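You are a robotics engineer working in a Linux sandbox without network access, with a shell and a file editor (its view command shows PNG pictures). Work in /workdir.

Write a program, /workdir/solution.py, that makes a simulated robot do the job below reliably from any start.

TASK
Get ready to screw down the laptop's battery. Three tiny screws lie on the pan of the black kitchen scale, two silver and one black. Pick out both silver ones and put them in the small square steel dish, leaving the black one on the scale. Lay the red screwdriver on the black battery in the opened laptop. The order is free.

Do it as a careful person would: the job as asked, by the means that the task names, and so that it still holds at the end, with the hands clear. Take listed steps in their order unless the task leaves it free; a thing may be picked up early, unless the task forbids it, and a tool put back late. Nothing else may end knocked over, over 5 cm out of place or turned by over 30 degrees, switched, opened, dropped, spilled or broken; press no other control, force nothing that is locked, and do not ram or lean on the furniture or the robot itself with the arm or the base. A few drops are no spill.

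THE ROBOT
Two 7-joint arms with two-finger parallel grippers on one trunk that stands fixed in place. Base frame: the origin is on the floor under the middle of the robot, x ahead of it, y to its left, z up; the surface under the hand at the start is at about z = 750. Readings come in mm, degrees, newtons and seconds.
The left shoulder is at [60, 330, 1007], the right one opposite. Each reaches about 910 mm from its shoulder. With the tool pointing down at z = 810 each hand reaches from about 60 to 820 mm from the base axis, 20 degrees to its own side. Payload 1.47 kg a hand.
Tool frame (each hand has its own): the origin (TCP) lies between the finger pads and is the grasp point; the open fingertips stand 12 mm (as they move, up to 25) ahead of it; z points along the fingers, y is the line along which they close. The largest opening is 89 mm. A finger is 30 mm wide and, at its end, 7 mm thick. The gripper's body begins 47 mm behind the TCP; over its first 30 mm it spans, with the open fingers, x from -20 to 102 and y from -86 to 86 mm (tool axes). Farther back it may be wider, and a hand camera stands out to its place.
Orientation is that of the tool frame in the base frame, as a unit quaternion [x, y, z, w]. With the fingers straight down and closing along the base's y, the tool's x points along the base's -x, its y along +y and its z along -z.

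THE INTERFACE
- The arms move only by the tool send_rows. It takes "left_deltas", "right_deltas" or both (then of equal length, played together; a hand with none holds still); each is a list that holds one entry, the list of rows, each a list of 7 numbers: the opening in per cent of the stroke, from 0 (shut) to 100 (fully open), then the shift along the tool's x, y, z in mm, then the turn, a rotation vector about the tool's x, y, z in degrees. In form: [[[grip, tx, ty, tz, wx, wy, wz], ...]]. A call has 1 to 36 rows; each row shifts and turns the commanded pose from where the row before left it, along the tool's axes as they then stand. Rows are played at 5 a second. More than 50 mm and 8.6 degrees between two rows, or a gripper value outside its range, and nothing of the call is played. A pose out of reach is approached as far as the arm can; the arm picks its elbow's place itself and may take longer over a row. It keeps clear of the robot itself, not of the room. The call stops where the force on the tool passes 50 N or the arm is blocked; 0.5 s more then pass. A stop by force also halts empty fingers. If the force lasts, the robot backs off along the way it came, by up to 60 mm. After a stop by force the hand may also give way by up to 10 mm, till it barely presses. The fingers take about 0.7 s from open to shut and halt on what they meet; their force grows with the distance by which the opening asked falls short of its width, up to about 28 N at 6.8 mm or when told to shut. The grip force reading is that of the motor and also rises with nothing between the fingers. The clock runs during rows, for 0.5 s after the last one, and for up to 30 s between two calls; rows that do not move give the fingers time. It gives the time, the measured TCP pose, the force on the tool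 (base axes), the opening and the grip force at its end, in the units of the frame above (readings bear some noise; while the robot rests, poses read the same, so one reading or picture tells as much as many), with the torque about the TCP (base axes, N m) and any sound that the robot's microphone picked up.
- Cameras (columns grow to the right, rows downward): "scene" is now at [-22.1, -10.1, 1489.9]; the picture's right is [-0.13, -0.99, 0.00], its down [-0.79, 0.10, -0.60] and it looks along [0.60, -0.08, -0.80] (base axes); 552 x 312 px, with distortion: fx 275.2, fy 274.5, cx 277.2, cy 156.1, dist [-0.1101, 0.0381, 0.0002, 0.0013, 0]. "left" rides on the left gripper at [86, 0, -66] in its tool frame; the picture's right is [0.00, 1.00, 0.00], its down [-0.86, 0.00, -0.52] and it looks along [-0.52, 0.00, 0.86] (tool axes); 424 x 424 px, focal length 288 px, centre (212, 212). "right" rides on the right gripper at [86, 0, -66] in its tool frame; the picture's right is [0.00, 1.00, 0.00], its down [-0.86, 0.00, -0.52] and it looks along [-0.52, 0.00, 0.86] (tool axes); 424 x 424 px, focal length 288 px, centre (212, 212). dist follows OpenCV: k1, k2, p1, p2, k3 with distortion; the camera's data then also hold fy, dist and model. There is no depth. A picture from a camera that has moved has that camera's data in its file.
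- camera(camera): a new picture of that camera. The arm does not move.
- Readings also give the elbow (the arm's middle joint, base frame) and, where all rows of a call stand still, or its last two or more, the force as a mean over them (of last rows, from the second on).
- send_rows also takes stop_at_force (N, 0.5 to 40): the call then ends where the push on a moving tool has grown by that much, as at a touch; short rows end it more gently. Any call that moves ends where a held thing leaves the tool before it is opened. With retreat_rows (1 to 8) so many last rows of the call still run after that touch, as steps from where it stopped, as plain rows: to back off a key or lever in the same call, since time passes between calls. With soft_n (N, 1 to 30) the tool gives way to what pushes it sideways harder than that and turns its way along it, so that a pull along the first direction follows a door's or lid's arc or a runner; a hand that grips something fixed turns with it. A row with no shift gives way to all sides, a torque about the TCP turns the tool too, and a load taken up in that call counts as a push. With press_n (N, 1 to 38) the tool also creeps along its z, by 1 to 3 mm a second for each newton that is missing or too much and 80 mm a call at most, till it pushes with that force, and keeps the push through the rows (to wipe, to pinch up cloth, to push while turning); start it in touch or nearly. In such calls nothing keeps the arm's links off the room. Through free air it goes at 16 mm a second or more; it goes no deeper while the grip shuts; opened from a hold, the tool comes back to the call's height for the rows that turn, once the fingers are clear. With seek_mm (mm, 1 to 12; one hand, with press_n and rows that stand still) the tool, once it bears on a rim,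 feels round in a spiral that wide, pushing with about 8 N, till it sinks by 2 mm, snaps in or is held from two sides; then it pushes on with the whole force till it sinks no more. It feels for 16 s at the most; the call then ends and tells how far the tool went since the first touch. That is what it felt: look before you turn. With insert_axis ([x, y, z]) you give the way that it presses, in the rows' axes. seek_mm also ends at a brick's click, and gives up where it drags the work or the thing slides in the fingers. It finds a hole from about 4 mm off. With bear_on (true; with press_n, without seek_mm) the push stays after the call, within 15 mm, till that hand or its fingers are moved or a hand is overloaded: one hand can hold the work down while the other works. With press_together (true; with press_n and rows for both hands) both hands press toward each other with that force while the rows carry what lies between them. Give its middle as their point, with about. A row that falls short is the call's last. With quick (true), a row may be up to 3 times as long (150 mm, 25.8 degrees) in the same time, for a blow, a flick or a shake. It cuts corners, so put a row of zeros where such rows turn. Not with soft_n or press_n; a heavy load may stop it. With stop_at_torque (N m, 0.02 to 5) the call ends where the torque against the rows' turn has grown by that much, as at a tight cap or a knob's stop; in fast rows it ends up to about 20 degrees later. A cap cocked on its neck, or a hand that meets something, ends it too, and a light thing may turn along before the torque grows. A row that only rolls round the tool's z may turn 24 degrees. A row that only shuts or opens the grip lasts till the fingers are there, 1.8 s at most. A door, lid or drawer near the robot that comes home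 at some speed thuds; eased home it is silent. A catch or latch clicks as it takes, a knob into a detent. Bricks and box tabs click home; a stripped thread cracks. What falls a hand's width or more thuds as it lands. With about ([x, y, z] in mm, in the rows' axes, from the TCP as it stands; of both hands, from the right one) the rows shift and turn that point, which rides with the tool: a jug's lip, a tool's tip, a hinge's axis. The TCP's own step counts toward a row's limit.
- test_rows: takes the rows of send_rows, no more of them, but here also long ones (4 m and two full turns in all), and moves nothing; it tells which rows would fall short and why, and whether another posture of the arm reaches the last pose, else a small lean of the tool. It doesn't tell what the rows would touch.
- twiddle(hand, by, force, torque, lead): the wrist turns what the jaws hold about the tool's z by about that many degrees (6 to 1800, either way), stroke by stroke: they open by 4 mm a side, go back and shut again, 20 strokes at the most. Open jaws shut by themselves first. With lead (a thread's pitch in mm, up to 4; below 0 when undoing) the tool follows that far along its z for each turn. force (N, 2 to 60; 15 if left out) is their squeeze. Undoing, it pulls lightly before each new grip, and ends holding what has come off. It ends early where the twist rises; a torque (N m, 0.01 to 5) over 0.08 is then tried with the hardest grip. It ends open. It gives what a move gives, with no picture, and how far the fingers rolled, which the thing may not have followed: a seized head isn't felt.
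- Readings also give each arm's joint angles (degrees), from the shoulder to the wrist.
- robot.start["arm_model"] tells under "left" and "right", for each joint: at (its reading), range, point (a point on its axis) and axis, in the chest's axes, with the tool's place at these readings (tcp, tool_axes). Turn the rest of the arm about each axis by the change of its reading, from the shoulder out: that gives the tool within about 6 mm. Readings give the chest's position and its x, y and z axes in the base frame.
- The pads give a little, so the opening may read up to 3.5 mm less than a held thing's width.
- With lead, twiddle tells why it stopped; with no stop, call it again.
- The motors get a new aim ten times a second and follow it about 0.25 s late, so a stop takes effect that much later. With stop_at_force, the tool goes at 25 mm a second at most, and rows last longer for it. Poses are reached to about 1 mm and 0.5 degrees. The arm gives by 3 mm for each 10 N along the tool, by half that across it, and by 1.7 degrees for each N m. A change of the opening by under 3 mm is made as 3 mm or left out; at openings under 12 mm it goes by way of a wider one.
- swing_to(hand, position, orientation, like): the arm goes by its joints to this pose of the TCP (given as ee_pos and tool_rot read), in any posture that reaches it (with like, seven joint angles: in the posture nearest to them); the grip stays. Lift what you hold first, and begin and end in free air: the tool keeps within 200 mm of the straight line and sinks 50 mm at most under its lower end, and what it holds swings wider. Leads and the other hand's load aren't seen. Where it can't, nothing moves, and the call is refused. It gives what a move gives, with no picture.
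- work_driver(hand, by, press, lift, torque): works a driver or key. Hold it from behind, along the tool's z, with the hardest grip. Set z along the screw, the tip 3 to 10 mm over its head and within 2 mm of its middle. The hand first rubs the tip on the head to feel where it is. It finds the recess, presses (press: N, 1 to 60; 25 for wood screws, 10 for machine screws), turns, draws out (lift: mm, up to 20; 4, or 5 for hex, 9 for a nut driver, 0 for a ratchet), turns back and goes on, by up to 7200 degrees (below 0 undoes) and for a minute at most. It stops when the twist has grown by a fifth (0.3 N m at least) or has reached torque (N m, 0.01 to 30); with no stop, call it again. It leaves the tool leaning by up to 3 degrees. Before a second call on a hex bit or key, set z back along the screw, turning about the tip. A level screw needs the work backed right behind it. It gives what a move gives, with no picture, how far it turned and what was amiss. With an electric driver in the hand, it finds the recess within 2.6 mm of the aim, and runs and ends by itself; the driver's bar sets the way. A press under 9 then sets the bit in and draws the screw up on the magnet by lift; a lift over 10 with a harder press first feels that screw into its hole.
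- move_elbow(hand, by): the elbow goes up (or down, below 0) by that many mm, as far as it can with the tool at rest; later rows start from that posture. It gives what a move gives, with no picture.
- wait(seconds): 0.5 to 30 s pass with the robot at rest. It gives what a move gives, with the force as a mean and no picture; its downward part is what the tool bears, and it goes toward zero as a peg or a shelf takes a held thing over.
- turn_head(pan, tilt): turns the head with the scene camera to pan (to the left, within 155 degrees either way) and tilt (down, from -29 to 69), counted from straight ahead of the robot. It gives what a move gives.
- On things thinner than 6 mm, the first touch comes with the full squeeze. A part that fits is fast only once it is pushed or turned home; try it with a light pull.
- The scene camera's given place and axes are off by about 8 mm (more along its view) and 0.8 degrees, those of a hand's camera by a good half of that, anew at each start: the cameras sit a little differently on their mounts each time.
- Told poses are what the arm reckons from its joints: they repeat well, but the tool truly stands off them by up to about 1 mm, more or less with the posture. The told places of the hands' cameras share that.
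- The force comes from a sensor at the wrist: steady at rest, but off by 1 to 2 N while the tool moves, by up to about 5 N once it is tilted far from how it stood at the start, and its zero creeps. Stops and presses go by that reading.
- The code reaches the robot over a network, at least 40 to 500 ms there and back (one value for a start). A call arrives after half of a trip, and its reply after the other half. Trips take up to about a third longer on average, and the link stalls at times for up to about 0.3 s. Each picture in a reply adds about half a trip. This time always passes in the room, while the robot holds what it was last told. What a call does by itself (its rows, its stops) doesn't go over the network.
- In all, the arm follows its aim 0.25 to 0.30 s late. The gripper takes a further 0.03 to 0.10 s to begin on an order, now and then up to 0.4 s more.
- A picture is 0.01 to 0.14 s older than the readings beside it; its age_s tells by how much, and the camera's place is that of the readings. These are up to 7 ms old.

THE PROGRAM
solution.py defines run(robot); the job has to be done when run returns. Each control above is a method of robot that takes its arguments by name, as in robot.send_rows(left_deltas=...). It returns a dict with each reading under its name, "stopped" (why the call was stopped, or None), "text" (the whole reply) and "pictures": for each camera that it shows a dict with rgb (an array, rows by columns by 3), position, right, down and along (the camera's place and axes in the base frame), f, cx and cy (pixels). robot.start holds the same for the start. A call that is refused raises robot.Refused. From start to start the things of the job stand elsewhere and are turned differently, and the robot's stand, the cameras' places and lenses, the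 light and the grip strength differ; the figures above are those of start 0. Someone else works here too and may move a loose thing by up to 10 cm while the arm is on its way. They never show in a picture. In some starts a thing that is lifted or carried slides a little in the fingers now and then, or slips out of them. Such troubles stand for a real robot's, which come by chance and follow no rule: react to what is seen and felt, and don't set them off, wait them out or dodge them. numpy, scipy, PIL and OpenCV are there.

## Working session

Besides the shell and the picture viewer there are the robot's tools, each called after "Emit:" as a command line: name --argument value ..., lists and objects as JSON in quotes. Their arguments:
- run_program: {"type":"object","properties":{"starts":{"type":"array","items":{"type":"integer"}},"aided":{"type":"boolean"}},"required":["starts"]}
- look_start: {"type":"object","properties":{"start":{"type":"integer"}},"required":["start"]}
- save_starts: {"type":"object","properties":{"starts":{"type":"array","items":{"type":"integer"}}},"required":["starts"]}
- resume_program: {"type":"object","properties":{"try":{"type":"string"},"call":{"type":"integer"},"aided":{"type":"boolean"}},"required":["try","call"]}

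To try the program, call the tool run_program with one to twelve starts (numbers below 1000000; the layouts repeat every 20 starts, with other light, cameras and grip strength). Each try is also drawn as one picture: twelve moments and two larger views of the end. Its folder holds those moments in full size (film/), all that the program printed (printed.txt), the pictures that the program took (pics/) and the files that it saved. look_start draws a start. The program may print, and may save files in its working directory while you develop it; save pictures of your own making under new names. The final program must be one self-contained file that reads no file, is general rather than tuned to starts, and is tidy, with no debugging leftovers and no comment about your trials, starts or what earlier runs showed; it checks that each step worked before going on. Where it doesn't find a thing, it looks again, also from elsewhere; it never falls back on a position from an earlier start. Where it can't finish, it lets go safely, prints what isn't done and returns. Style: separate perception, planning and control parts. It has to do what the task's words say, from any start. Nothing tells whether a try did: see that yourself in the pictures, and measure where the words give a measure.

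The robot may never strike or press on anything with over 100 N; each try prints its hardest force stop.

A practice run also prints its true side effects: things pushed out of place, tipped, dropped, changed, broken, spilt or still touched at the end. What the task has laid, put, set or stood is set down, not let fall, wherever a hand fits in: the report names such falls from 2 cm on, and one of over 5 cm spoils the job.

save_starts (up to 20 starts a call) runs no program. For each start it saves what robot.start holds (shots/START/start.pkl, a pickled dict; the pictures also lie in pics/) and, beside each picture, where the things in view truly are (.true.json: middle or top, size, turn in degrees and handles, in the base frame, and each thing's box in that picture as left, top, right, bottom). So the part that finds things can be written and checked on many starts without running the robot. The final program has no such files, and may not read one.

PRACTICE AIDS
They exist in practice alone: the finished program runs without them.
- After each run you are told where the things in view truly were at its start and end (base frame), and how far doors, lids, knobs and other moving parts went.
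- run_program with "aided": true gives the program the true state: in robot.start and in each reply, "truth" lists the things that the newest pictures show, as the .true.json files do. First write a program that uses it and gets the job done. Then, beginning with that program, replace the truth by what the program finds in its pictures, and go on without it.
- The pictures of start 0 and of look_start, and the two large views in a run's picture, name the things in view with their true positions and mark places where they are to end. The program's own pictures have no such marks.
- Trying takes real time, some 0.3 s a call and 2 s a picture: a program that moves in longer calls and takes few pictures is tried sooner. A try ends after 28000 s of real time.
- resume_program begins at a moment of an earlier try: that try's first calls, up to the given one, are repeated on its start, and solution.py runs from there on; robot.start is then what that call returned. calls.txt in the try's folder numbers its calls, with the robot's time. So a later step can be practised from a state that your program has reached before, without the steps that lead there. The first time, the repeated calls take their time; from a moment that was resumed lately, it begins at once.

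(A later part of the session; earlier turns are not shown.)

```bash
cd /workdir && wc -l core.py && cat core.py | sed -n 1,560p
```

```text
1087 core.py
"""Lays the red screwdriver on the laptop's battery and moves the two silver screws to the dish.

The left hand does the screwdriver, the right hand the screws. Each hand first calibrates its
camera on the grain of the bench and then finds things in top views computed from its pictures.
Lengths are in mm and angles in degrees, in the robot's base frame.
"""
import itertools
from dataclasses import dataclass
from typing import Callable

import cv2
import numpy as np
from scipy import ndimage
from scipy.optimize import least_squares
from scipy.spatial.transform import Rotation

# ======================================================================================
# Measures of the robot and of the things
# ======================================================================================

STROKE = 89.0
FINGER_WIDTH, FINGER_THICKNESS = 30.0, 8.0
CAMERA_AT = np.array([86.5, 0.0, -66.4])
CAMERA_AXES = np.array([[0, 1, 0], [-0.856, 0, -0.517], [-0.517, 0, 0.856]])
SHOULDERS = {"left": np.array([60.0, 330.0]), "right": np.array([60.0, -330.0])}

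BENCH_Z = 750.0
PAN_Z = BENCH_Z + 18
DISH_FLOOR_Z, DISH_RIM_Z = BENCH_Z + 4, BENCH_Z + 30
BATTERY_Z = BENCH_Z + 17
SCREW_HEIGHT, SCREW_RADIUS = 5.0, 2.5
BUTTON_RADIUS = 13.0
HANDLE_RADIUS, DRIVER_LENGTH = 10.5, 155.0


def tip_length(opening):
    """How far the fingertips stand ahead of the TCP at this opening."""
    return float(np.interp(opening, [0, 22, 36, 53, 70, 89], [25, 25, 24.3, 22.3, 18.5, 12]))


def heading(yaw):
    return np.array([np.cos(np.radians(yaw)), np.sin(np.radians(yaw))])


def at_height(xy, z):
    xy = np.asarray(xy, float)
    return np.concatenate([xy, np.full(xy.shape[:-1] + (1,), z)], -1)


def distance(a, b):
    return np.linalg.norm(np.subtract(a, b), axis=-1)


def tool_rotation(yaw, lean=0.0):
    """Fingers down, their width along the heading yaw, then leant about that heading."""
    return Rotation.from_euler("ZX", [yaw, -lean], degrees=True) * Rotation.from_quat([0, 1, 0, 0])


@dataclass
class Rectangle:
    """A level rectangle whose first side runs along the heading yaw."""
    centre: np.ndarray
    yaw: float
    size: tuple = (0.0, 0.0)
    score: float = 0.0

    def local(self, xy):
        return (xy - self.centre) @ np.array([heading(self.yaw), heading(self.yaw + 90)]).T

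    def outside(self, xy, corner=0.0):
        """Distance from the outline, its corners rounded by that radius; below zero within it."""
        beyond = np.abs(self.local(xy)) - np.array(self.size) / 2 + corner
        return np.linalg.norm(np.maximum(beyond, 0), axis=-1) + np.minimum(beyond.max(-1), 0) - corner


class Grid:
    """A square raster on a level plane: rows run along x, columns along y."""

    def __init__(self, centre, half, step):
        self.step = step
        ticks = np.arange(-round(half / step), round(half / step) + 1) * step
        self.xy = np.stack(np.meshgrid(centre[0] + ticks, centre[1] + ticks, indexing="ij"), -1)

    def place(self, cells):
        return self.xy[0, 0] + self.step * np.asarray(cells)

    def disc(self, radius):
        size = 2 * round(radius / self.step) + 1
        return cv2.getStructuringElement(cv2.MORPH_ELLIPSE, (size, size))

    def line(self, length, yaw):
        half = round(length / 2 / self.step)
        cells = np.int64(np.round(np.outer(np.arange(-half, half + 1), heading(yaw)))) + half
        line = np.zeros((2 * half + 1, 2 * half + 1), np.uint8)
        line[tuple(cells.T)] = 1
        return line

    def grown(self, mask, by):
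        return cv2.dilate(np.uint8(mask), self.disc(by)) > 0


# ======================================================================================
# Perception: cameras
# ======================================================================================

def ramp(value, zero, one):
    return np.clip((value - zero) / (one - zero), 0, 1)


def blurred(image, sigma):
    return cv2.GaussianBlur(np.float32(image), (0, 0), sigma)


def brightness(rgb):
    return rgb.mean(-1)


def lightness(rgb):
    return np.log(brightness(rgb) + 10)


def darkness(rgb):
    return -lightness(rgb)


def warmth(rgb):
    return np.log((rgb[..., 0] + 4) / (rgb[..., 2] + 4))


def redness(rgb):
    return np.log((rgb[..., 0] + 4) / (rgb[..., 1] + 4))


def wooden(rgb):
    return ramp(warmth(rgb), 0.1, 0.26) * ramp(redness(rgb), 0.6, 0.45)


def grey(rgb):
    return ramp(warmth(rgb), 0.26, 0.1) * ramp(warmth(rgb), -0.42, -0.28)


def black(rgb):
    return grey(rgb) * ramp(brightness(rgb), 80, 56)


class Lens:
    """What is learnt about a hand camera: its colour gains and how it sits off its mount."""

    def __init__(self):
        self.gains = None
        self.mount = np.zeros(6)


class View:
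    """A picture of a hand camera, balanced so that the fingers are grey and the bench is at 100."""

    def __init__(self, picture, opening, lens):
        self.rgb = np.asarray(picture["rgb"])[..., :3].astype(np.float32)
        self.focal = picture["f"]
        self.middle = np.array([picture["cx"], picture["cy"]]) - 0.5
        self.told_at = np.array(picture["position"], float)
        self.told_axes = np.array([picture["right"], picture["down"], picture["along"]], float)
        self.opening, self.lens = opening, lens
        if lens.gains is None:
            lens.gains = self._colour_gains()
        self.rgb *= lens.gains
        self.clear = self._clear_of_fingers()

    def pose(self, mount=None):
        mount = self.lens.mount if mount is None else mount
        turn = Rotation.from_rotvec(mount[3:], degrees=True).as_matrix()
        return self.told_at + mount[:3] @ self.told_axes, turn @ self.told_axes

    def project(self, points):
        at, axes = self.pose()
        local = (points - at) @ axes.T
        return local[..., :2] / np.maximum(local[..., 2:], 1.0) * self.focal + self.middle

    def on_plane(self, pixels, z, mount=None):
        at, axes = self.pose(mount)
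        rays = at_height((pixels - self.middle) / self.focal, 1.0) @ axes
        return at[:2] + rays[..., :2] * (z - at[2]) / rays[..., 2:]

    def top_view(self, grid, z):
        """Colours of the grid's cells on the level plane z, and which cells are in sight."""
        pixels = np.float32(np.clip(self.project(at_height(grid.xy, z)), -10, 5000))
        colours = cv2.remap(self.rgb, pixels, None, cv2.INTER_LINEAR, borderMode=cv2.BORDER_REPLICATE)
        return colours, cv2.remap(self.clear, pixels, None, cv2.INTER_NEAREST) > 0

    def _outline_of(self, tool_points):
        points = self.told_at + (np.array(tool_points) - CAMERA_AT) @ CAMERA_AXES.T @ self.told_axes
        return cv2.convexHull(np.int32(self.project(points)))

    def _colour_gains(self):
        pads, tip = np.zeros(self.rgb.shape[:2], np.uint8), tip_length(self.opening)
        for side in (-1, 1):
            pad = [(x, side * self.opening / 2, z) for x in (-7, 9) for z in (tip - 12, tip - 35)]
            cv2.fillConvexPoly(pads, self._outline_of(pad), 1)
        finger = np.median(self.rgb[pads > 0], 0) + 1
        balance = finger.mean() / finger
        balanced = self.rgb * balance
        bench = balanced[wooden(balanced) > 0.5]
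        return np.float32(balance * 100 / np.median(brightness(bench if len(bench) > 2000 else balanced)))

    def _clear_of_fingers(self):
        clear = np.zeros(self.rgb.shape[:2], np.uint8)
        clear[2:-20, 2:-2] = 1
        inner, tip = self.opening / 2, tip_length(self.opening)
        finger = [(y, z) for y in (inner - 1.5, inner + 13) for z in (tip + 2, tip - 50)]
        linkage = [(inner, tip - 38), (inner + 24, tip - 30), (inner, -45), (80, -45)]
        for side, part in itertools.product((-1, 1), (finger, linkage)):
            corners = [(x, side * y, z) for x in (-18, 18) for y, z in part]
            cv2.fillConvexPoly(clear, self._outline_of(corners), 0)
        return clear


def best_cell(scores):
    return np.array(np.unravel_index(np.argmax(scores), scores.shape))


def fine_peak(scores):
    """The highest score's cell, to a fraction of a cell; None if it lies on the border."""
    row, col = best_cell(scores)
    if not (0 < row < scores.shape[0] - 1 and 0 < col < scores.shape[1] - 1):
        return None
    lines = scores[row - 1:row + 2, col], scores[row, col - 1:col + 2]
    return np.array([row, col]) + [0.5 * (a - c) / min(a - 2 * b + c, -1e-9) for a, b, c in lines]


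def grain_matches(first, second, grid, reach):
    """Pixels at which two views show the same patches of the bench's grain."""
    half, grains, usable = 15, [], True
    for view in (first, second):
        rgb, seen = view.top_view(grid, BENCH_Z)
        grains.append(blurred(lightness(rgb), 0.8) - blurred(lightness(rgb), 6))
        usable = usable & ndimage.minimum_filter(seen & (wooden(blurred(rgb, 2)) > 0.5), 2 * half + 1)
    pairs, edge = [], half + reach
    for row, col in itertools.product(range(edge, len(grid.xy) - edge, 12), repeat=2):
        if usable[row, col]:
            patch = grains[0][row - half:row + half + 1, col - half:col + half + 1]
            window = grains[1][row - edge:row + edge + 1, col - edge:col + edge + 1]
            scores = cv2.matchTemplate(window, patch, cv2.TM_CCOEFF_NORMED)
            peak = fine_peak(scores)
            if peak is not None and scores.max() > 0.7:
                pairs.append([(row, col), peak - reach + (row, col)])
    places = at_height(grid.place(np.reshape(pairs, (-1, 2, 2))), BENCH_Z)
    return first.project(places[:, 0]), second.project(places[:, 1])


def calibrate(views):
    """Sets the camera's mount error so that its views agree on the bench; tells if they then do."""
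    lens, grid = views[0].lens, Grid(np.mean([view.told_at for view in views], 0), 260, 1.0)
    usual_error = np.array([4, 4, 6, 0.4, 0.4, 0.4])

    def gaps(mount, matches):
        return np.concatenate([a.on_plane(p, BENCH_Z, mount) - b.on_plane(q, BENCH_Z, mount)
                               for a, b, p, q in matches])

    def misfit(mount, matches, weights):
        return np.concatenate([(gaps(mount, matches) * weights[:, None]).ravel(), mount / usual_error])

    for reach, tolerances in ((24, (20, 8, 3, 1.5)), (5, (1.5, 1))):
        matches = [(a, b, *grain_matches(a, b, grid, reach)) for a, b in itertools.combinations(views, 2)]
        shares = np.concatenate([np.full(len(p), 8 / np.sqrt(len(p) + 20)) for _, _, p, _ in matches])
        for tolerance in tolerances:
            weights = shares / np.hypot(1, distance(gaps(lens.mount, matches), 0) / tolerance)
            lens.mount = least_squares(misfit, lens.mount, args=(matches, weights)).x
    agreeing = distance(gaps(lens.mount, matches), 0) < 1.5
    return agreeing.sum() >= max(60, 0.6 * len(agreeing))


# ======================================================================================
# Perception: the scale, the dish, the battery and the screwdriver
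# ======================================================================================

@dataclass
class Shape:
    """A thing with a rectangular top, told by the colours within its outline and around it."""
    name: str
    size: tuple
    corner: float
    top: float
    border: float
    within: Callable
    around: Callable
    least_score: float


SCALE = Shape("scale", (220, 170), 16, PAN_Z, 14,
              lambda rgb: grey(rgb) * (1 - 0.7 * ramp(brightness(rgb), 70, 110)), wooden, 0.5)
DISH = Shape("dish", (75, 75), 13, DISH_RIM_Z, 10,
             lambda rgb: grey(rgb) * ramp(brightness(rgb), 25, 60), wooden, 0.56)
BATTERY = Shape("battery", (264, 108), 3, BATTERY_Z, 12,
                black, lambda rgb: (1 - black(rgb)) * (1 - wooden(rgb)), 0.42)


def evidence(views, grid, z, test):
    """How well each cell passes a colour test in the views that show it: -1 to 1, or 0 if unseen."""
    total = count = 0
    for view in views:
        rgb, seen = view.top_view(grid, z)
        total, count = total + seen * (2 * test(blurred(rgb, 0.7)) - 1), count + seen
    return np.float32(total / np.maximum(count, 1))


def fit_shape(views, shape, near, reach):
    """The rectangle that looks most like the shape within reach of a place."""
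    radius = np.hypot(*shape.size) / 2 + shape.border + 4
    coarse = min(shape.size) / 30
    yaws = np.arange(0.0, 90 if shape.size[0] == shape.size[1] else 180, 5)
    for step, span in ((coarse, reach), (1.0, 2 * coarse + 2)):
        grid, stamp = Grid(near, radius + span, step), Grid((0, 0), radius, step)
        maps = [evidence(views, grid, shape.top, test) for test in (shape.within, shape.around)]
        fits = []
        for yaw in yaws:
            outside = Rectangle(np.zeros(2), yaw, shape.size).outside(stamp.xy, shape.corner)
            body = ramp(outside, step / 2, -step / 2)
            parts = (body * np.where(outside > -shape.border, 3, 1),
                     (1 - body) * ramp(outside, shape.border + step, shape.border))
            scores = np.mean([cv2.matchTemplate(image, np.float32(part / part.sum()), cv2.TM_CCORR)
                              for image, part in zip(maps, parts)], 0)
            fits.append(Rectangle(grid.place(best_cell(scores) + len(stamp.xy) // 2), yaw, shape.size,
                                  float(scores.max())))
        best = max(fits, key=lambda fit: fit.score)
        near, yaws = best.centre, best.yaw + np.arange(-5.0, 6)
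    return best


def find_shape(views, shape, near, reach):
    fit = fit_shape(views, shape, near, reach)
    return fit if fit.score > shape.least_score else None


def red_bodies(view, near, reach, z):
    """The solid red things in a view; the score is the red share of each one's hull."""
    grid = Grid(near, reach + 60, 1.0)
    rgb, seen = view.top_view(grid, z)
    rgb = blurred(rgb, 0.7)
    red = seen & (redness(rgb) > 0.6) & (warmth(rgb) - redness(rgb) < 0.3)
    red = cv2.morphologyEx(np.uint8(red), cv2.MORPH_OPEN, grid.disc(1))
    groups, _ = ndimage.label(grid.grown(red, 20))
    bodies = []
    for group in np.unique(groups[cv2.erode(red, grid.disc(6)) > 0]):
        cells = np.argwhere((groups == group) & (red > 0))
        hull = cv2.moments(cv2.convexHull(np.int32(cells)))
        yaw = np.degrees(np.arctan2(2 * hull["mu11"], hull["mu20"] - hull["mu02"]) / 2)
        body = Rectangle(grid.place(np.array([hull["m10"], hull["m01"]]) / hull["m00"]), yaw)
        body.size, body.score = np.ptp(body.local(grid.place(cells)), axis=0), len(cells) / hull["m00"]
        bodies.append(body)
    return bodies


def find_handle(views, near, reach, z):
    """The screwdriver's red handle, from the view in which its size fits best; None if in none."""
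    def misfit(body):
        return max(abs(body.size[0] - 99) / 16, abs(body.size[1] - 2 * HANDLE_RADIUS) / 16)

    bodies = [body for view in views for body in red_bodies(view, near, reach, z)]
    return min((body for body in bodies if misfit(body) < 1 and 0.38 < body.score < 0.85),
               key=misfit, default=None)


def handle_is_under(view, handle, z):
    """Whether what the fingers leave in sight of the handle still lies on its line."""
    offsets = [np.abs(handle.local(body.centre)) for body in red_bodies(view, handle.centre, 30, z)]
    return any(along < 38 and across < 2.5 for along, across in offsets)


def battery_is_under(view, battery):
    """Whether most of what the hand and the screwdriver leave in sight of the battery is black."""
    grid = Grid(battery.centre, 140, 1.5)
    beside_driver = (battery.outside(grid.xy) < -4) & (np.abs(battery.local(grid.xy)[..., 1]) > 28)
    votes = evidence([view], grid, BATTERY_Z, black)[beside_driver]
    return (votes > 0).sum() > (votes < 0).sum()


# ======================================================================================
# Perception: screws
# ======================================================================================

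@dataclass
class Speck:
    """A spot of some radius that stands out in a quality and is shorter every way than a length."""
    quality: Callable
    radius: float
    length: float


SILVER_HEAD = Speck(lightness, SCREW_RADIUS, 12)
BLACK_SCREW = Speck(darkness, 1.5, 8)
SCREW_ON_STEEL = Speck(darkness, 0.8, 6)
SCREW_ON_WOOD = Speck(lambda rgb: ramp(warmth(rgb), 0.35, 0.0), SCREW_RADIUS, 12)


def contrast_of(speck, view, grid, z):
    """How far each cell on the plane z stands out from all longer things; NaN if it is unseen."""
    rgb, seen = view.top_view(grid, z)
    image = blurred(speck.quality(rgb), 0.4 / grid.step)
    long_things = [cv2.morphologyEx(image, cv2.MORPH_OPEN, grid.line(speck.length, yaw))
                   for yaw in range(0, 180, 15)]
    return np.where(seen, image - np.max(long_things, 0), np.nan)


def mean_over(speck, contrast, grid):
    """The mean over the speck's disc, around each cell."""
    disc = np.float32(grid.disc(speck.radius))
    seen = ndimage.minimum_filter(np.isfinite(contrast), len(grid.disc(SCREW_RADIUS)))
    return np.where(seen, cv2.filter2D(np.float32(np.nan_to_num(contrast)), -1, disc / disc.sum()), np.nan)


def ranked(maps, share):
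    """Per cell, that quantile over the views that show it; 0 where fewer than two do."""
    count = np.isfinite(maps).sum(0)
    rank = np.int64(share * np.maximum(count - 1, 0) + 0.5)
    return np.where(count > 1, np.take_along_axis(np.sort(maps, 0), rank[None], 0)[0], 0)


def agreed(speck, views, grid, z):
    """Specks that most views show at the same place; glare and reflections shift between views."""
    return ranked([mean_over(speck, contrast_of(speck, view, grid, z), grid) for view in views], 0.3)


def peaks(scores, grid, least, most=6):
    """The places of the highest separate scores above the least, best first."""
    places = []
    while len(places) < most and scores.max() > least:
        places.append(grid.place(best_cell(scores)))
        scores = scores * (distance(grid.xy, places[-1]) > 7)
    return places


@dataclass
class Pan:
    """Places on the scale: silver screws on the bare pan, the black screw, buttons and lettering."""
    views: list
    silver: list
    black: list
    buttons: list
    lettering: list


def flat_marks(views, grid, pan):
    """Masks of the large bright marks on the pan, the largest, which is the display, first."""
    shades = [np.where(seen, brightness(rgb), np.nan) for rgb, seen in (v.top_view(grid, PAN_Z) for v in views)]
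    darkest = ranked(shades, 0.0)
    bright = pan & (darkest > 1.7 * np.median(darkest[pan]))
    groups, count = ndimage.label(grid.grown(bright, 3))
    marks = [groups == group for group in range(1, count + 1)]
    return sorted((mark for mark in marks if np.ptp(grid.xy[mark], axis=0).max() > 22), key=np.sum, reverse=True)


def read_pan(views, scale):
    grid = Grid(scale.centre, np.hypot(*scale.size) / 2, 0.5)
    outside = scale.outside(grid.xy, SCALE.corner)
    marks = flat_marks(views, grid, outside < -6)
    marked = grid.grown(np.any(marks + [outside > np.inf], 0), 2)
    along = scale.local(grid.xy)[..., 0]
    controls = np.abs(along - along[marks[0]].mean()) < 14 if marks else marked
    shine = agreed(SILVER_HEAD, views, grid, PAN_Z + SCREW_HEIGHT) * (outside < -1) * ~marked
    silver = peaks(shine * ~controls, grid, 0.28)
    bare = (outside < -10) & ~grid.grown(marked | controls | (shine > 0.28), 6)
    shade = agreed(BLACK_SCREW, views, grid, PAN_Z + 1) * bare
    return Pan(views, silver, peaks(shade, grid, 0.04, most=1), peaks(shine * controls, grid, 0.2, most=2),
               [grid.xy[mark].mean(0) for mark in marks[1:]])


def strokes(view, grid, z):
    """Bright strokes on the plane z, from 0 to 1, and by how much each is warmer than the rest."""
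    rgb, seen = view.top_view(grid, z)
    rgb, middle = blurred(rgb, 1.0), distance(grid.xy, grid.xy.mean((0, 1))) < 20
    ground = cv2.morphologyEx(brightness(rgb), cv2.MORPH_OPEN, grid.disc(4.5))
    span = np.maximum(np.percentile(brightness(rgb)[middle], 98) - ground, 30)
    bright = np.where(seen, ramp(brightness(rgb) - ground, 0, span), np.nan)
    usual = np.median(warmth(rgb)[middle & (brightness(rgb) >= np.percentile(brightness(rgb)[middle], 92))])
    return bright, bright * (warmth(rgb) - usual)


def heads_over_lettering(views, lettering, scale):
    """Screws amid print: above the print's plane all views show them alike, and they look warmer."""
    grid = Grid(lettering, 36, 0.4)

    def bright_in_all(z):
        return ranked([strokes(view, grid, z)[0] for view in views], 0.0)

    near = distance(grid.xy, lettering) < 25
    print_z = max(PAN_Z + np.arange(-3, 3.1, 0.5), key=lambda z: bright_in_all(z)[near].sum())
    z = print_z + SCREW_HEIGHT
    raised = mean_over(SILVER_HEAD, bright_in_all(z), grid)
    warm = ranked([mean_over(SILVER_HEAD, strokes(view, grid, z)[1], grid) for view in views], 0.5)
    return peaks((raised / 0.28 + warm / 0.032) * (scale.outside(grid.xy) < -6), grid, 1.0)


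def screws_new_on_pan(views, earlier_views, scale):
    """Bright specks that earlier views of the pan did not show, such as a screw that fell on it."""
    grid = Grid(scale.centre, np.hypot(*scale.size) / 2, 0.5)
    now, earlier = (agreed(SILVER_HEAD, each, grid, PAN_Z + SCREW_RADIUS) for each in (views, earlier_views))
    gain = now - cv2.dilate(np.float32(earlier), grid.disc(2))
    return peaks(gain * (scale.outside(grid.xy, SCALE.corner) < -2), grid, 0.15)


def screw_in_view(view, expected, z):
    """Where one view shows a silver screw close to the expected place; None if there is none."""
    grid = Grid(expected, 14, 0.4)
    shine = np.nan_to_num(mean_over(SILVER_HEAD, contrast_of(SILVER_HEAD, view, grid, z), grid))
    found = peaks(shine * (distance(grid.xy, expected) < 5), grid, 0.2, most=1)
    in_glare = np.median(brightness(view.top_view(grid, z)[0])[distance(grid.xy, expected) < 7]) > 120
    return found[0] if found else expected if in_glare else None


def screws_in_dish(views, dish):
    grid = Grid(dish.centre, 50, 0.4)
    contrast = agreed(SCREW_ON_STEEL, views, grid, DISH_FLOOR_Z + SCREW_HEIGHT - 1)
    return peaks(contrast * (dish.outside(grid.xy, 14) < -5), grid, 0.06)


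def screws_on_bench(views, near, scale, dish):
    """Grey specks on the bare wood around a place."""
    grid = Grid(near, 110, 0.5)
    z = BENCH_Z + SCREW_RADIUS
    steel = agreed(SCREW_ON_WOOD, views, grid, z)
    bare = blurred(evidence(views, grid, z, wooden), 6 / grid.step) > 0.3
    return peaks(steel * bare * (scale.outside(grid.xy) > 3) * (dish.outside(grid.xy) > 3), grid, 0.3)


# ======================================================================================
# Planning
# ======================================================================================

SCREW_OPENING, SCREW_RELEASE = 22.0, 13.0
HANDLE_OPENING = 30.0
HANDLE_DEPTH = 17.0
SAFE_Z, SWING_Z = BENCH_Z + 270, BENCH_Z + 180
CARRY_Z = DISH_RIM_Z + 36

# The part of the bench that a hand searches, as its middle and how far it extends from there.
SEARCH_AREAS = {"left": ((680, 50), 380), "right": ((550, -130), 420)}

# Viewpoints as (x, y, z, yaw): the first group of a hand is its usual survey, the others widen it.
SURVEYS = {
    "left": [[(590, 70, 1010, 10), (600, 190, 970, 60), (560, 120, 950, 130), (540, 150, 960, 230)],
             [(560, -60, 1020, 5), (620, 40, 1000, 90), (480, 260, 1040, 120), (420, 60, 1020, 200)]],
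    "right": [[(450, -300, 1000, -40), (500, -170, 970, -150), (440, -150, 990, -270)],
              [(480, -450, 1020, -90), (560, -300, 1020, -200), (520, 0, 1020, -240), (400, -20, 1020, -60)]],
}
RESTS = {"left": ((400, 340, 1050), 90), "right": ((400, -330, 1050), -90)}


def bearing(hand, xy):
    x, y = np.asarray(xy[:2]) - SHOULDERS[hand]
    return np.degrees(np.arctan2(y, x))


def drawn_in(hand, xy, radius):
    """The nearest place that lies within this radius of the shoulder."""
    return SHOULDERS[hand] + min(radius, distance(xy, SHOULDERS[hand])) * heading(bearing(hand, xy))


def easy_yaw(hand, xy):
    """The yaw at which the last wrist joint stands in the middle of its range."""
    return bearing(hand, xy) + (180 if hand == "left" else -180)
```

```bash
cd /workdir && sed -n 560,1120p core.py
```

```text
    return bearing(hand, xy) + (180 if hand == "left" else -180)


def nearest_yaw(hand, xy, yaw, symmetry):
    """Of the yaws that differ from this one by the symmetry, the easiest on the wrist."""
    middle = easy_yaw(hand, xy)
    return middle + (yaw - middle + symmetry / 2) % symmetry - symmetry / 2


def easy_posture(hand, xy, yaw):
    """Joint angles with the elbow up and the arm in one upright plane."""
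    side = 1 if hand == "left" else -1
    return [-side * bearing(hand, xy), 10, 0, 105, 0, 65, side * (yaw - easy_yaw(hand, xy))]


def viewpoints_around(hand, xy, z, count, beyond=0.0):
    """Viewpoints that look at one place from evenly spread sides."""
    turns = (np.arange(count) - (count - 1) / 2) * min(120, 250 / (count - 1))
    return [(*(xy + beyond * heading(yaw)), z, yaw) for yaw in easy_yaw(hand, xy) + turns]


def viewpoints_before(hand, xy, z):
    """Viewpoints that look at a far place from the robot's side, so that the fingers hide none of it."""
    yaws = easy_yaw(hand, xy) - np.array([145, 120]) * (1 if hand == "left" else -1)
    return [(*drawn_in(hand, xy - 125 * heading(yaw), 650), z, yaw) for yaw in yaws]


def handle_height(handle, battery):
    """Height of the handle's axis: it lies either on the laptop or on the bench."""
    on_laptop = battery.outside(handle.centre) < 12
    return (BATTERY_Z if on_laptop else BENCH_Z + 1) + HANDLE_RADIUS


def lies_on_battery(handle, battery):
    ends = handle.centre + np.outer([-0.5, 0.5], DRIVER_LENGTH * heading(handle.yaw))
    return battery.outside(ends).max() < -5


def outline_points(rectangle):
    grid = Grid(rectangle.centre, np.hypot(*rectangle.size) / 2 + 4, 2.0)
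    return list(grid.xy[np.abs(rectangle.outside(grid.xy)) < 1.5])


def finger_clearance(xy, yaw, opening, obstacles):
    """The gap between the fingers' footprint and the nearest obstacle, given as (x, y, radius)."""
    footprint = Rectangle(xy, yaw, (FINGER_WIDTH, opening + 2 * FINGER_THICKNESS))
    obstacles = np.reshape(obstacles, (-1, 3))
    return np.min(footprint.outside(obstacles[:, :2]) - obstacles[:, 2], initial=np.inf)


def plan_screw_grasp(hand, screw, obstacles):
    """The fingers' offset from the screw and their yaw, for the most room from the obstacles."""
    def merit(choice):
        turn, slide = choice
        yaw = easy_yaw(hand, screw) + turn
        room = finger_clearance(screw + slide * heading(yaw), yaw, SCREW_OPENING, obstacles)
        return min(room, 8) - 0.5 * abs(slide) - abs(turn) / 200

    turn, slide = max(itertools.product(range(-90, 91, 10), (0, -4, 4, -8, 8)), key=merit)
    yaw = easy_yaw(hand, screw) + turn
    return slide * heading(yaw), yaw


def plan_screw_release(hand, dish, screws):
    """Where and at which yaw to set a screw down: square to the dish and off the screws in it."""
    obstacles = [(*screw, SCREW_RADIUS) for screw in screws]
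    square = nearest_yaw(hand, dish.centre, dish.yaw, 90)
    choices = [(dish.centre + side * heading(yaw + 90), yaw)
               for yaw in (square, square + 90, square - 90) for side in (11, -11)]
    return max(choices, key=lambda choice: min(finger_clearance(*choice, SCREW_RELEASE, obstacles), 2))


# ======================================================================================
# Control
# ======================================================================================

class Trouble(Exception):
    """A step that did not go as planned."""


class Arm:
    """An arm with its gripper and hand camera. A pose is the TCP's place, a yaw and a lean."""

    def __init__(self, robot, hand):
        self.robot, self.hand, self.lens = robot, hand, Lens()
        self.opening, self.yaw = STROKE, 0.0
        self._note(robot.start)

    def look(self):
        return View(self.robot.camera(camera=self.hand)["pictures"][self.hand], self.width, self.lens)

    def look_from(self, viewpoints):
        """A view from each viewpoint within reach, beginning at the nearer end of the list."""
        if abs(viewpoints[-1][3] - self.yaw) < abs(viewpoints[0][3] - self.yaw):
            viewpoints = viewpoints[::-1]
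        if self._is_twisted() and not self.holds():
            self.rise_to(SWING_Z)
            self.swing(at_height(viewpoints[0][:2], max(SWING_Z, viewpoints[0][2])), viewpoints[0][3])
        views = []
        for *place, yaw in viewpoints:
            if self.reaches(place, yaw):
                self.move(place, yaw)
                views.append(self.look())
        if not views:
            raise Trouble("no viewpoint is within reach")
        return views

    def holds(self):
        return self.opening == 0 and self.width > 1.0

    def reaches(self, place, yaw, lean=0.0):
        rows = self._rows_to(np.asarray(place, float), yaw, lean, 100.0, 20.0)
        return "fall short" not in self.robot.test_rows(**{self.hand + "_deltas": [rows]})["text"]

    def move(self, place, yaw=None, lean=0.0, step=40.0, within=3.0):
        """Goes straight to a pose, correcting by the measured one."""
        place, yaw = np.asarray(place, float), self.yaw if yaw is None else yaw
        for _ in range(4):
            self._play(self._rows_to(place, yaw, lean, step, 7.5)[:22] + self._rest(1))
            if self.stopped:
                raise Trouble(self.stopped)
            miss, twist = distance(place, self.place), np.hypot(yaw - self.yaw, lean - self.lean)
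            if miss < within and twist < 1.5:
                return
        if miss > 4 or twist > 3:
            raise Trouble("a pose is out of reach")

    def rise_to(self, z):
        if self.place[2] < z:
            self.move(at_height(self.place[:2], z), lean=self.lean, step=15.0, within=5.0)

    def swing(self, place, yaw):
        """Goes through free air to a pose and takes up the easy posture, or stays if it cannot."""
        try:
            reply = self.robot.swing_to(hand=self.hand, position=[float(v) for v in place],
                                        orientation=tool_rotation(yaw).as_quat().tolist(),
                                        like=[float(v) for v in easy_posture(self.hand, place, yaw)])
        except self.robot.Refused:
            return
        self.yaw = yaw
        self._note(reply)

    def advance(self, by, step=10.0, **options):
        """Goes along the fingers, or back if below zero."""
        count = int(np.ceil(abs(by) / step))
        self._play([[self._grip(), 0, 0, float(by / count), 0, 0, 0]] * count, **options)

    def feel_down(self, lowest, force):
        """Advances till a touch, or till the TCP is as low as given; tells if it touched."""
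        while self.place[2] > lowest + 1.5:
            before = self.place[2]
            self.advance(min(before - lowest, 60.0), step=2.0, stop_at_force=force)
            if self.stopped or self.place[2] > before - 0.5:
                self.advance(-1.0)
                return True
        return False

    def set_opening(self, opening):
        if opening != self.opening:
            self.opening = opening
            self._play(self._rest(4))

    def shut_pressing(self, force):
        """Shuts the fingers while they bear on the surface, so that they do not ride up on a low thing."""
        self._play(self._rest(4), press_n=force)
        self.opening = 0.0
        self._play(self._rest(6), press_n=force)

    def _is_twisted(self):
        """Turns of the wrist draw the shoulder round with them, in time towards its limits."""
        return abs(self.joints[0] - easy_posture(self.hand, self.place, self.yaw)[0]) > 45

    def _grip(self):
        return 100 * self.opening / STROKE

    def _rest(self, count):
        return [[self._grip(), 0, 0, 0, 0, 0, 0]] * count

    def _rows_to(self, place, yaw, lean, step, turn_step):
        turn = np.hypot(yaw - self.yaw, lean - self.lean)
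        count = max(1, int(np.ceil(max(distance(place, self.place) / step, turn / turn_step))))
        rows, rotation = [], self.rotation
        for part in np.arange(1, count + 1) / count:
            following = tool_rotation(self.yaw + part * (yaw - self.yaw), self.lean + part * (lean - self.lean))
            shift = rotation.inv().apply((place - self.place) / count)
            twist = (rotation.inv() * following).as_rotvec(degrees=True)
            rows.append([self._grip(), *shift.tolist(), *twist.tolist()])
            rotation = following
        return rows

    def _play(self, rows, **options):
        self._note(self.robot.send_rows(**{self.hand + "_deltas": [rows]}, **options))

    def _note(self, reply):
        self.place = np.array(reply[self.hand + "_ee_pos"], float)
        self.rotation = Rotation.from_quat(reply[self.hand + "_tool_rot"])
        self.width = reply[self.hand + "_gripper_width"]
        self.joints = reply[self.hand + "_joint angles"]
        self.stopped = reply.get("stopped")
        yaw, roll, _ = (self.rotation * tool_rotation(0).inv()).as_euler("ZXY", degrees=True)
        self.yaw += (yaw - self.yaw + 180) % 360 - 180
        self.lean = -roll


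# ======================================================================================
# The job
# ======================================================================================

class Errand:
    """One hand's part of the job. Its step looks, acts if need be and tells if all is done."""
    aim = ""
    attempts = 0
    release_opening = STROKE

    def __init__(self, arm):
        self.arm = arm
        self.calibrated = False

    def step(self):
        raise NotImplementedError

    def carry_out(self):
        """Repeats the step till the errand is done; returns None, or why it is not done."""
        done, troubles = False, []
        for _ in range(self.attempts):
            try:
                done = self.step()
                troubles.clear()
            except (Trouble, self.arm.robot.Refused) as trouble:
                troubles.append(str(trouble))
                print(f"Trouble in trying to {self.aim}: {trouble}")
                self._safely(self._back_off)
            if done or troubles[-4:] == troubles[-1:] * 4 != []:
                break
        self._safely(self.let_go)
        self.park()
        return None if done else (troubles or ["it did not work out in the attempts allowed"])[-1]

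    def park(self):
        self._safely(self._clear_bench)
        self.arm.swing(*RESTS[self.arm.hand])

    def views_from_above(self, viewpoints):
        self._clear_bench()
        self.arm.swing(viewpoints[0][:3], viewpoints[0][3])
        return self.arm.look_from(viewpoints)

    def surveys(self):
        """Yields fresh views of the bench, more each time, once the camera is calibrated."""
        views = []
        for viewpoints in SURVEYS[self.arm.hand]:
            views += self.views_from_above(viewpoints)
            self.calibrated = self.calibrated or calibrate(views)
            if self.calibrated:
                yield views

    def search(self, *shapes):
        for views in self.surveys():
            found = [find_shape(views, shape, *SEARCH_AREAS[self.arm.hand]) for shape in shapes]
            if all(found):
                return found
        raise Trouble("cannot find the " + " and the ".join(shape.name for shape in shapes))

    def require_hold(self):
        if not self.arm.holds():
            raise Trouble("nothing is in the fingers")

    def _back_off(self):
        if self.arm.place[2] < CARRY_Z + 20:
            self.arm.advance(self.arm.place[2] - CARRY_Z - 20)
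        if not self.arm.holds():
            self.arm.set_opening(STROKE)

    def let_go(self):
        if self.arm.holds():
            self.arm.feel_down(BENCH_Z + 20, 3.0)
            self.arm.set_opening(self.release_opening)

    def _clear_bench(self):
        """Draws the hand up and in towards its shoulder, where it has room to swing."""
        arm = self.arm
        self._back_off()
        if arm.place[2] < SAFE_Z - 30:
            arm.move(at_height(drawn_in(arm.hand, arm.place[:2], 480), SAFE_Z), within=10.0)

    def _safely(self, action):
        try:
            action()
        except (Trouble, self.arm.robot.Refused) as trouble:
            print(f"The {self.arm.hand} hand was held up: {trouble}")


class DriverErrand(Errand):
    aim = "lay the red screwdriver on the battery"
    attempts = 8
    release_opening = HANDLE_OPENING

    def __init__(self, arm):
        super().__init__(arm)
        self.battery = None

    def step(self):
        handle = self._find_handle(self._look_at_battery())
        if lies_on_battery(handle, self.battery):
            return True
        try:
            self._pick(handle, handle_height(handle, self.battery))
            self._lay(self.battery)
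        finally:
            self.let_go()
        return False

    def _look_at_battery(self):
        for _ in range(2):
            place = (self.battery or self.search(BATTERY)[0]).centre
            views = self.views_from_above(viewpoints_before(self.arm.hand, place, BENCH_Z + 240))
            self.battery = find_shape(views, BATTERY, place, 130)
            if self.battery:
                return views
        raise Trouble("the battery is not where it was")

    def _find_handle(self, first_views):
        for views in itertools.chain([first_views], self.surveys()):
            handle = find_handle(views, self.battery.centre, 300, BATTERY_Z)
            handle = handle and find_handle(views, handle.centre, 30, handle_height(handle, self.battery))
            if handle:
                return handle
        raise Trouble("cannot find the screwdriver")

    def _pose_over(self, axis_point, yaw, lean, gap):
        """The TCP's place with the fingers that far short of holding a handle at this point."""
        return axis_point - (HANDLE_DEPTH + gap) * tool_rotation(yaw, lean).apply([0, 0, 1])

    def _least_lean(self, axis_point, yaw, gaps):
        """The hand leans about the handle's axis where it cannot reach so far upright."""
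        farther = axis_point + at_height(8 * heading(bearing(self.arm.hand, axis_point)), 0)
        for lean in (0, 10, -10, 20, -20, 28, -28):
            if all(self.arm.reaches(self._pose_over(farther, yaw, lean, gap), yaw, lean) for gap in gaps):
                return lean
        raise Trouble("the place is out of reach")

    def _pick(self, handle, z):
        arm = self.arm
        yaw = nearest_yaw(arm.hand, handle.centre, handle.yaw, 180)
        lean = self._least_lean(at_height(handle.centre, z), yaw, (0, 80))
        arm.move(self._pose_over(at_height(handle.centre, z), yaw, lean, 80), yaw, lean)
        seen = find_handle([arm.look()], handle.centre, 30, z)
        if not seen or distance(seen.centre, handle.centre) > 20:
            raise Trouble("the screwdriver is not where it was")
        yaw = nearest_yaw(arm.hand, seen.centre, seen.yaw, 180)
        grip_point = at_height(seen.centre, z)
        arm.set_opening(HANDLE_OPENING)
        arm.move(self._pose_over(grip_point, yaw, lean, 34), yaw, lean, step=20.0, within=1.0)
        if not handle_is_under(arm.look(), seen, z):
            raise Trouble("the screwdriver is not under the fingers")
        grip_z = self._pose_over(grip_point, yaw, lean, 0)[2]
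        arm.feel_down(grip_z - 0.5, 3.0)
        arm.set_opening(0.0)
        if abs(arm.width - 2 * HANDLE_RADIUS) > 5:
            arm.set_opening(HANDLE_OPENING)
            raise Trouble("the fingers did not close on the handle")
        arm.rise_to(BATTERY_Z + HANDLE_RADIUS + HANDLE_DEPTH + 18)
        self.require_hold()

    def _lay(self, battery):
        arm = self.arm
        yaw = nearest_yaw(arm.hand, battery.centre, battery.yaw, 180)
        across = heading(yaw + 90)
        nearer = battery.centre - 8 * across * np.sign(across @ heading(bearing(arm.hand, battery.centre)))
        point = at_height(nearer, BATTERY_Z + HANDLE_RADIUS)
        lean = self._least_lean(point, yaw, (-5, 50))
        arm.move(self._pose_over(point, yaw, lean, 18), yaw, lean, step=20.0)
        self.require_hold()
        if not battery_is_under(arm.look(), battery):
            raise Trouble("the battery is not where it was")
        if not arm.feel_down(self._pose_over(point, yaw, lean, -8)[2], 3.0):
            raise Trouble("the screwdriver did not touch the battery")
        arm.set_opening(HANDLE_OPENING)
        arm.advance(-50.0)


class ScrewErrand(Errand):
    aim = "put both silver screws in the dish"
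    attempts = 16
    release_opening = SCREW_RELEASE

    def __init__(self, arm):
        super().__init__(arm)
        self.scale = self.dish = self.first_pan = None
        self.in_dish = []
        self.missed = []
        self.lifted = 0
        self.lost_at = None

    def step(self):
        if self.scale is None:
            self.scale, self.dish = self.search(SCALE, DISH)
        if not self.arm.holds():
            self._look_in_dish()
            pan = self._look_at_pan()
            if min(self.lifted, len(self.in_dish)) >= 2 and not self._untried(pan.silver):
                if not pan.black:
                    print("The black screw could not be made out on the scale.")
                return True
            self._pick(*self._choose_screw(pan))
        try:
            self._put_in_dish()
        except Trouble:
            if not self.arm.holds():
                self.lost_at = self.arm.place[:2]
            raise
        return False

    def _views_around(self, place, z, count, beyond=0.0):
        return self.arm.look_from(viewpoints_around(self.arm.hand, place, z, count, beyond))

    def _views_of(self, shape, place, z, count, beyond=0.0):
        """The shape and views from all round it, centred anew if it is not at that place."""
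        for _ in range(3):
            views = self._views_around(place, z, count, beyond)
            found = find_shape(views, shape, place, 130)
            if found and distance(found.centre, place) < 12:
                return found, views
            place = (found or self.search(shape)[0]).centre
        raise Trouble(f"the {shape.name} is not where it was")

    def _look_in_dish(self):
        self.arm.set_opening(STROKE)
        self.dish, views = self._views_of(DISH, self.dish.centre, DISH_RIM_Z + 55, 3, beyond=45)
        self.in_dish = screws_in_dish(views, self.dish)

    def _look_at_pan(self):
        before = self.scale.centre
        self.scale, views = self._views_of(SCALE, before, PAN_Z + 112, 4)
        pan = read_pan(views, self.scale)
        if self.first_pan is None or distance(self.scale.centre, before) > 4:
            self.first_pan = pan
        return pan

    def _untried(self, places, tries=3):
        return [place for place in places if sum(distance(place, miss) < 6 for miss in self.missed) < tries]

    def _choose_screw(self, pan):
        """A silver screw's place, the height it lies on, and the obstacles for the fingers."""
        for screws in self._screws_on_pan(pan):
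            for screw in self._untried(screws):
                others = [other for other in screws + pan.black if other is not screw]
                buttons = [(*button, BUTTON_RADIUS) for button in self.first_pan.buttons]
                return screw, PAN_Z, buttons + [(*other, SCREW_RADIUS) for other in others]
        for screws in self._screws_on_bench():
            for screw in self._untried(screws):
                walls = outline_points(self.scale) + outline_points(self.dish)
                return screw, BENCH_Z, [(*point, 2.0) for point in walls]
        raise Trouble("cannot find a silver screw")

    def _screws_on_pan(self, pan):
        """Yields the silver screws in plain sight, then those that take a closer look."""
        yield pan.silver
        if self.missed or self.lost_at is not None:
            yield screws_new_on_pan(pan.views, self.first_pan.views, self.scale)
        for lettering in pan.lettering:
            yield heads_over_lettering(self._views_around(lettering, PAN_Z + 50, 5), lettering, self.scale)

    def _screws_on_bench(self):
        """Yields the screws found on each patch of the bench around the place where one was lost."""
        centres = self.missed[-1:] if self.lost_at is None else [self.lost_at]
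        for centre, offset in itertools.product(centres, [0] + [110 * heading(yaw) for yaw in (90, 0, 180, 270)]):
            views = self._views_around(centre + offset, BENCH_Z + 100, 4)
            yield screws_on_bench(views, centre + offset, self.scale, self.dish)

    def _pick(self, screw, floor, obstacles):
        arm = self.arm
        may_have_toppled = bool(self.missed) or self.lost_at is not None
        offset, yaw = plan_screw_grasp(arm.hand, screw, obstacles)
        touch_z = floor + tip_length(SCREW_OPENING)
        arm.move(at_height(screw + offset, CARRY_Z + 10), yaw)
        arm.set_opening(SCREW_OPENING)
        arm.move(at_height(screw + offset, touch_z + 13), yaw, step=15.0, within=1.5)
        seen = screw_in_view(arm.look(), screw, floor + SCREW_HEIGHT)
        self.missed.append(screw)
        if seen is None:
            raise Trouble("the screw is not under the fingers")
        if distance(seen, screw) > 2:
            arm.move(at_height(seen + offset, touch_z + 13), yaw, within=1.0)
        if not arm.feel_down(touch_z - 6, 2.0) or arm.place[2] > touch_z + 4.5:
            raise Trouble("the fingers did not come down beside the screw")
        if may_have_toppled:
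            arm.shut_pressing(8.0)
        else:
            arm.set_opening(0.0)
        self.require_hold()
        self.missed.pop()
        self.lifted += 1

    def _put_in_dish(self):
        arm = self.arm
        arm.rise_to(CARRY_Z)
        self.require_hold()
        for _ in range(3):
            spot, yaw = plan_screw_release(arm.hand, self.dish, self.in_dish)
            arm.move(at_height(self.dish.centre + 35 * heading(yaw), CARRY_Z), yaw, step=25.0)
            self.require_hold()
            seen = find_shape([arm.look()], DISH, self.dish.centre, 60)
            if seen and distance(seen.centre, self.dish.centre) < 4:
                break
            self.dish = seen or self._views_of(DISH, self.dish.centre, DISH_RIM_Z + 90, 3)[0]
        else:
            raise Trouble("the dish is not where it was")
        arm.move(at_height(spot, CARRY_Z), yaw, step=15.0, within=1.5)
        under = fit_shape([arm.look()], DISH, self.dish.centre, 20)
        if under.score < 0.4 or distance(under.centre, self.dish.centre) > 10:
            raise Trouble("the dish is not under the fingers")
        touch_z = DISH_FLOOR_Z + tip_length(0)
        touched = arm.feel_down(touch_z - 6, 2.0)
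        self.require_hold()
        if not touched or arm.place[2] > touch_z + 10:
            raise Trouble("the fingers did not come down on the dish's floor")
        arm.set_opening(SCREW_RELEASE)
        arm.advance(-55.0, step=15.0)


def run(robot):
    driver, screws = DriverErrand(Arm(robot, "left")), ScrewErrand(Arm(robot, "right"))
    screws.park()
    # The screwdriver comes up a second time to see that it has stayed on the battery.
    problems = {errand.aim: errand.carry_out() for errand in (driver, screws, driver)}
    for aim, problem in problems.items():
        print(f"Not done: {aim} ({problem})" if problem else f"Done: {aim}")
```

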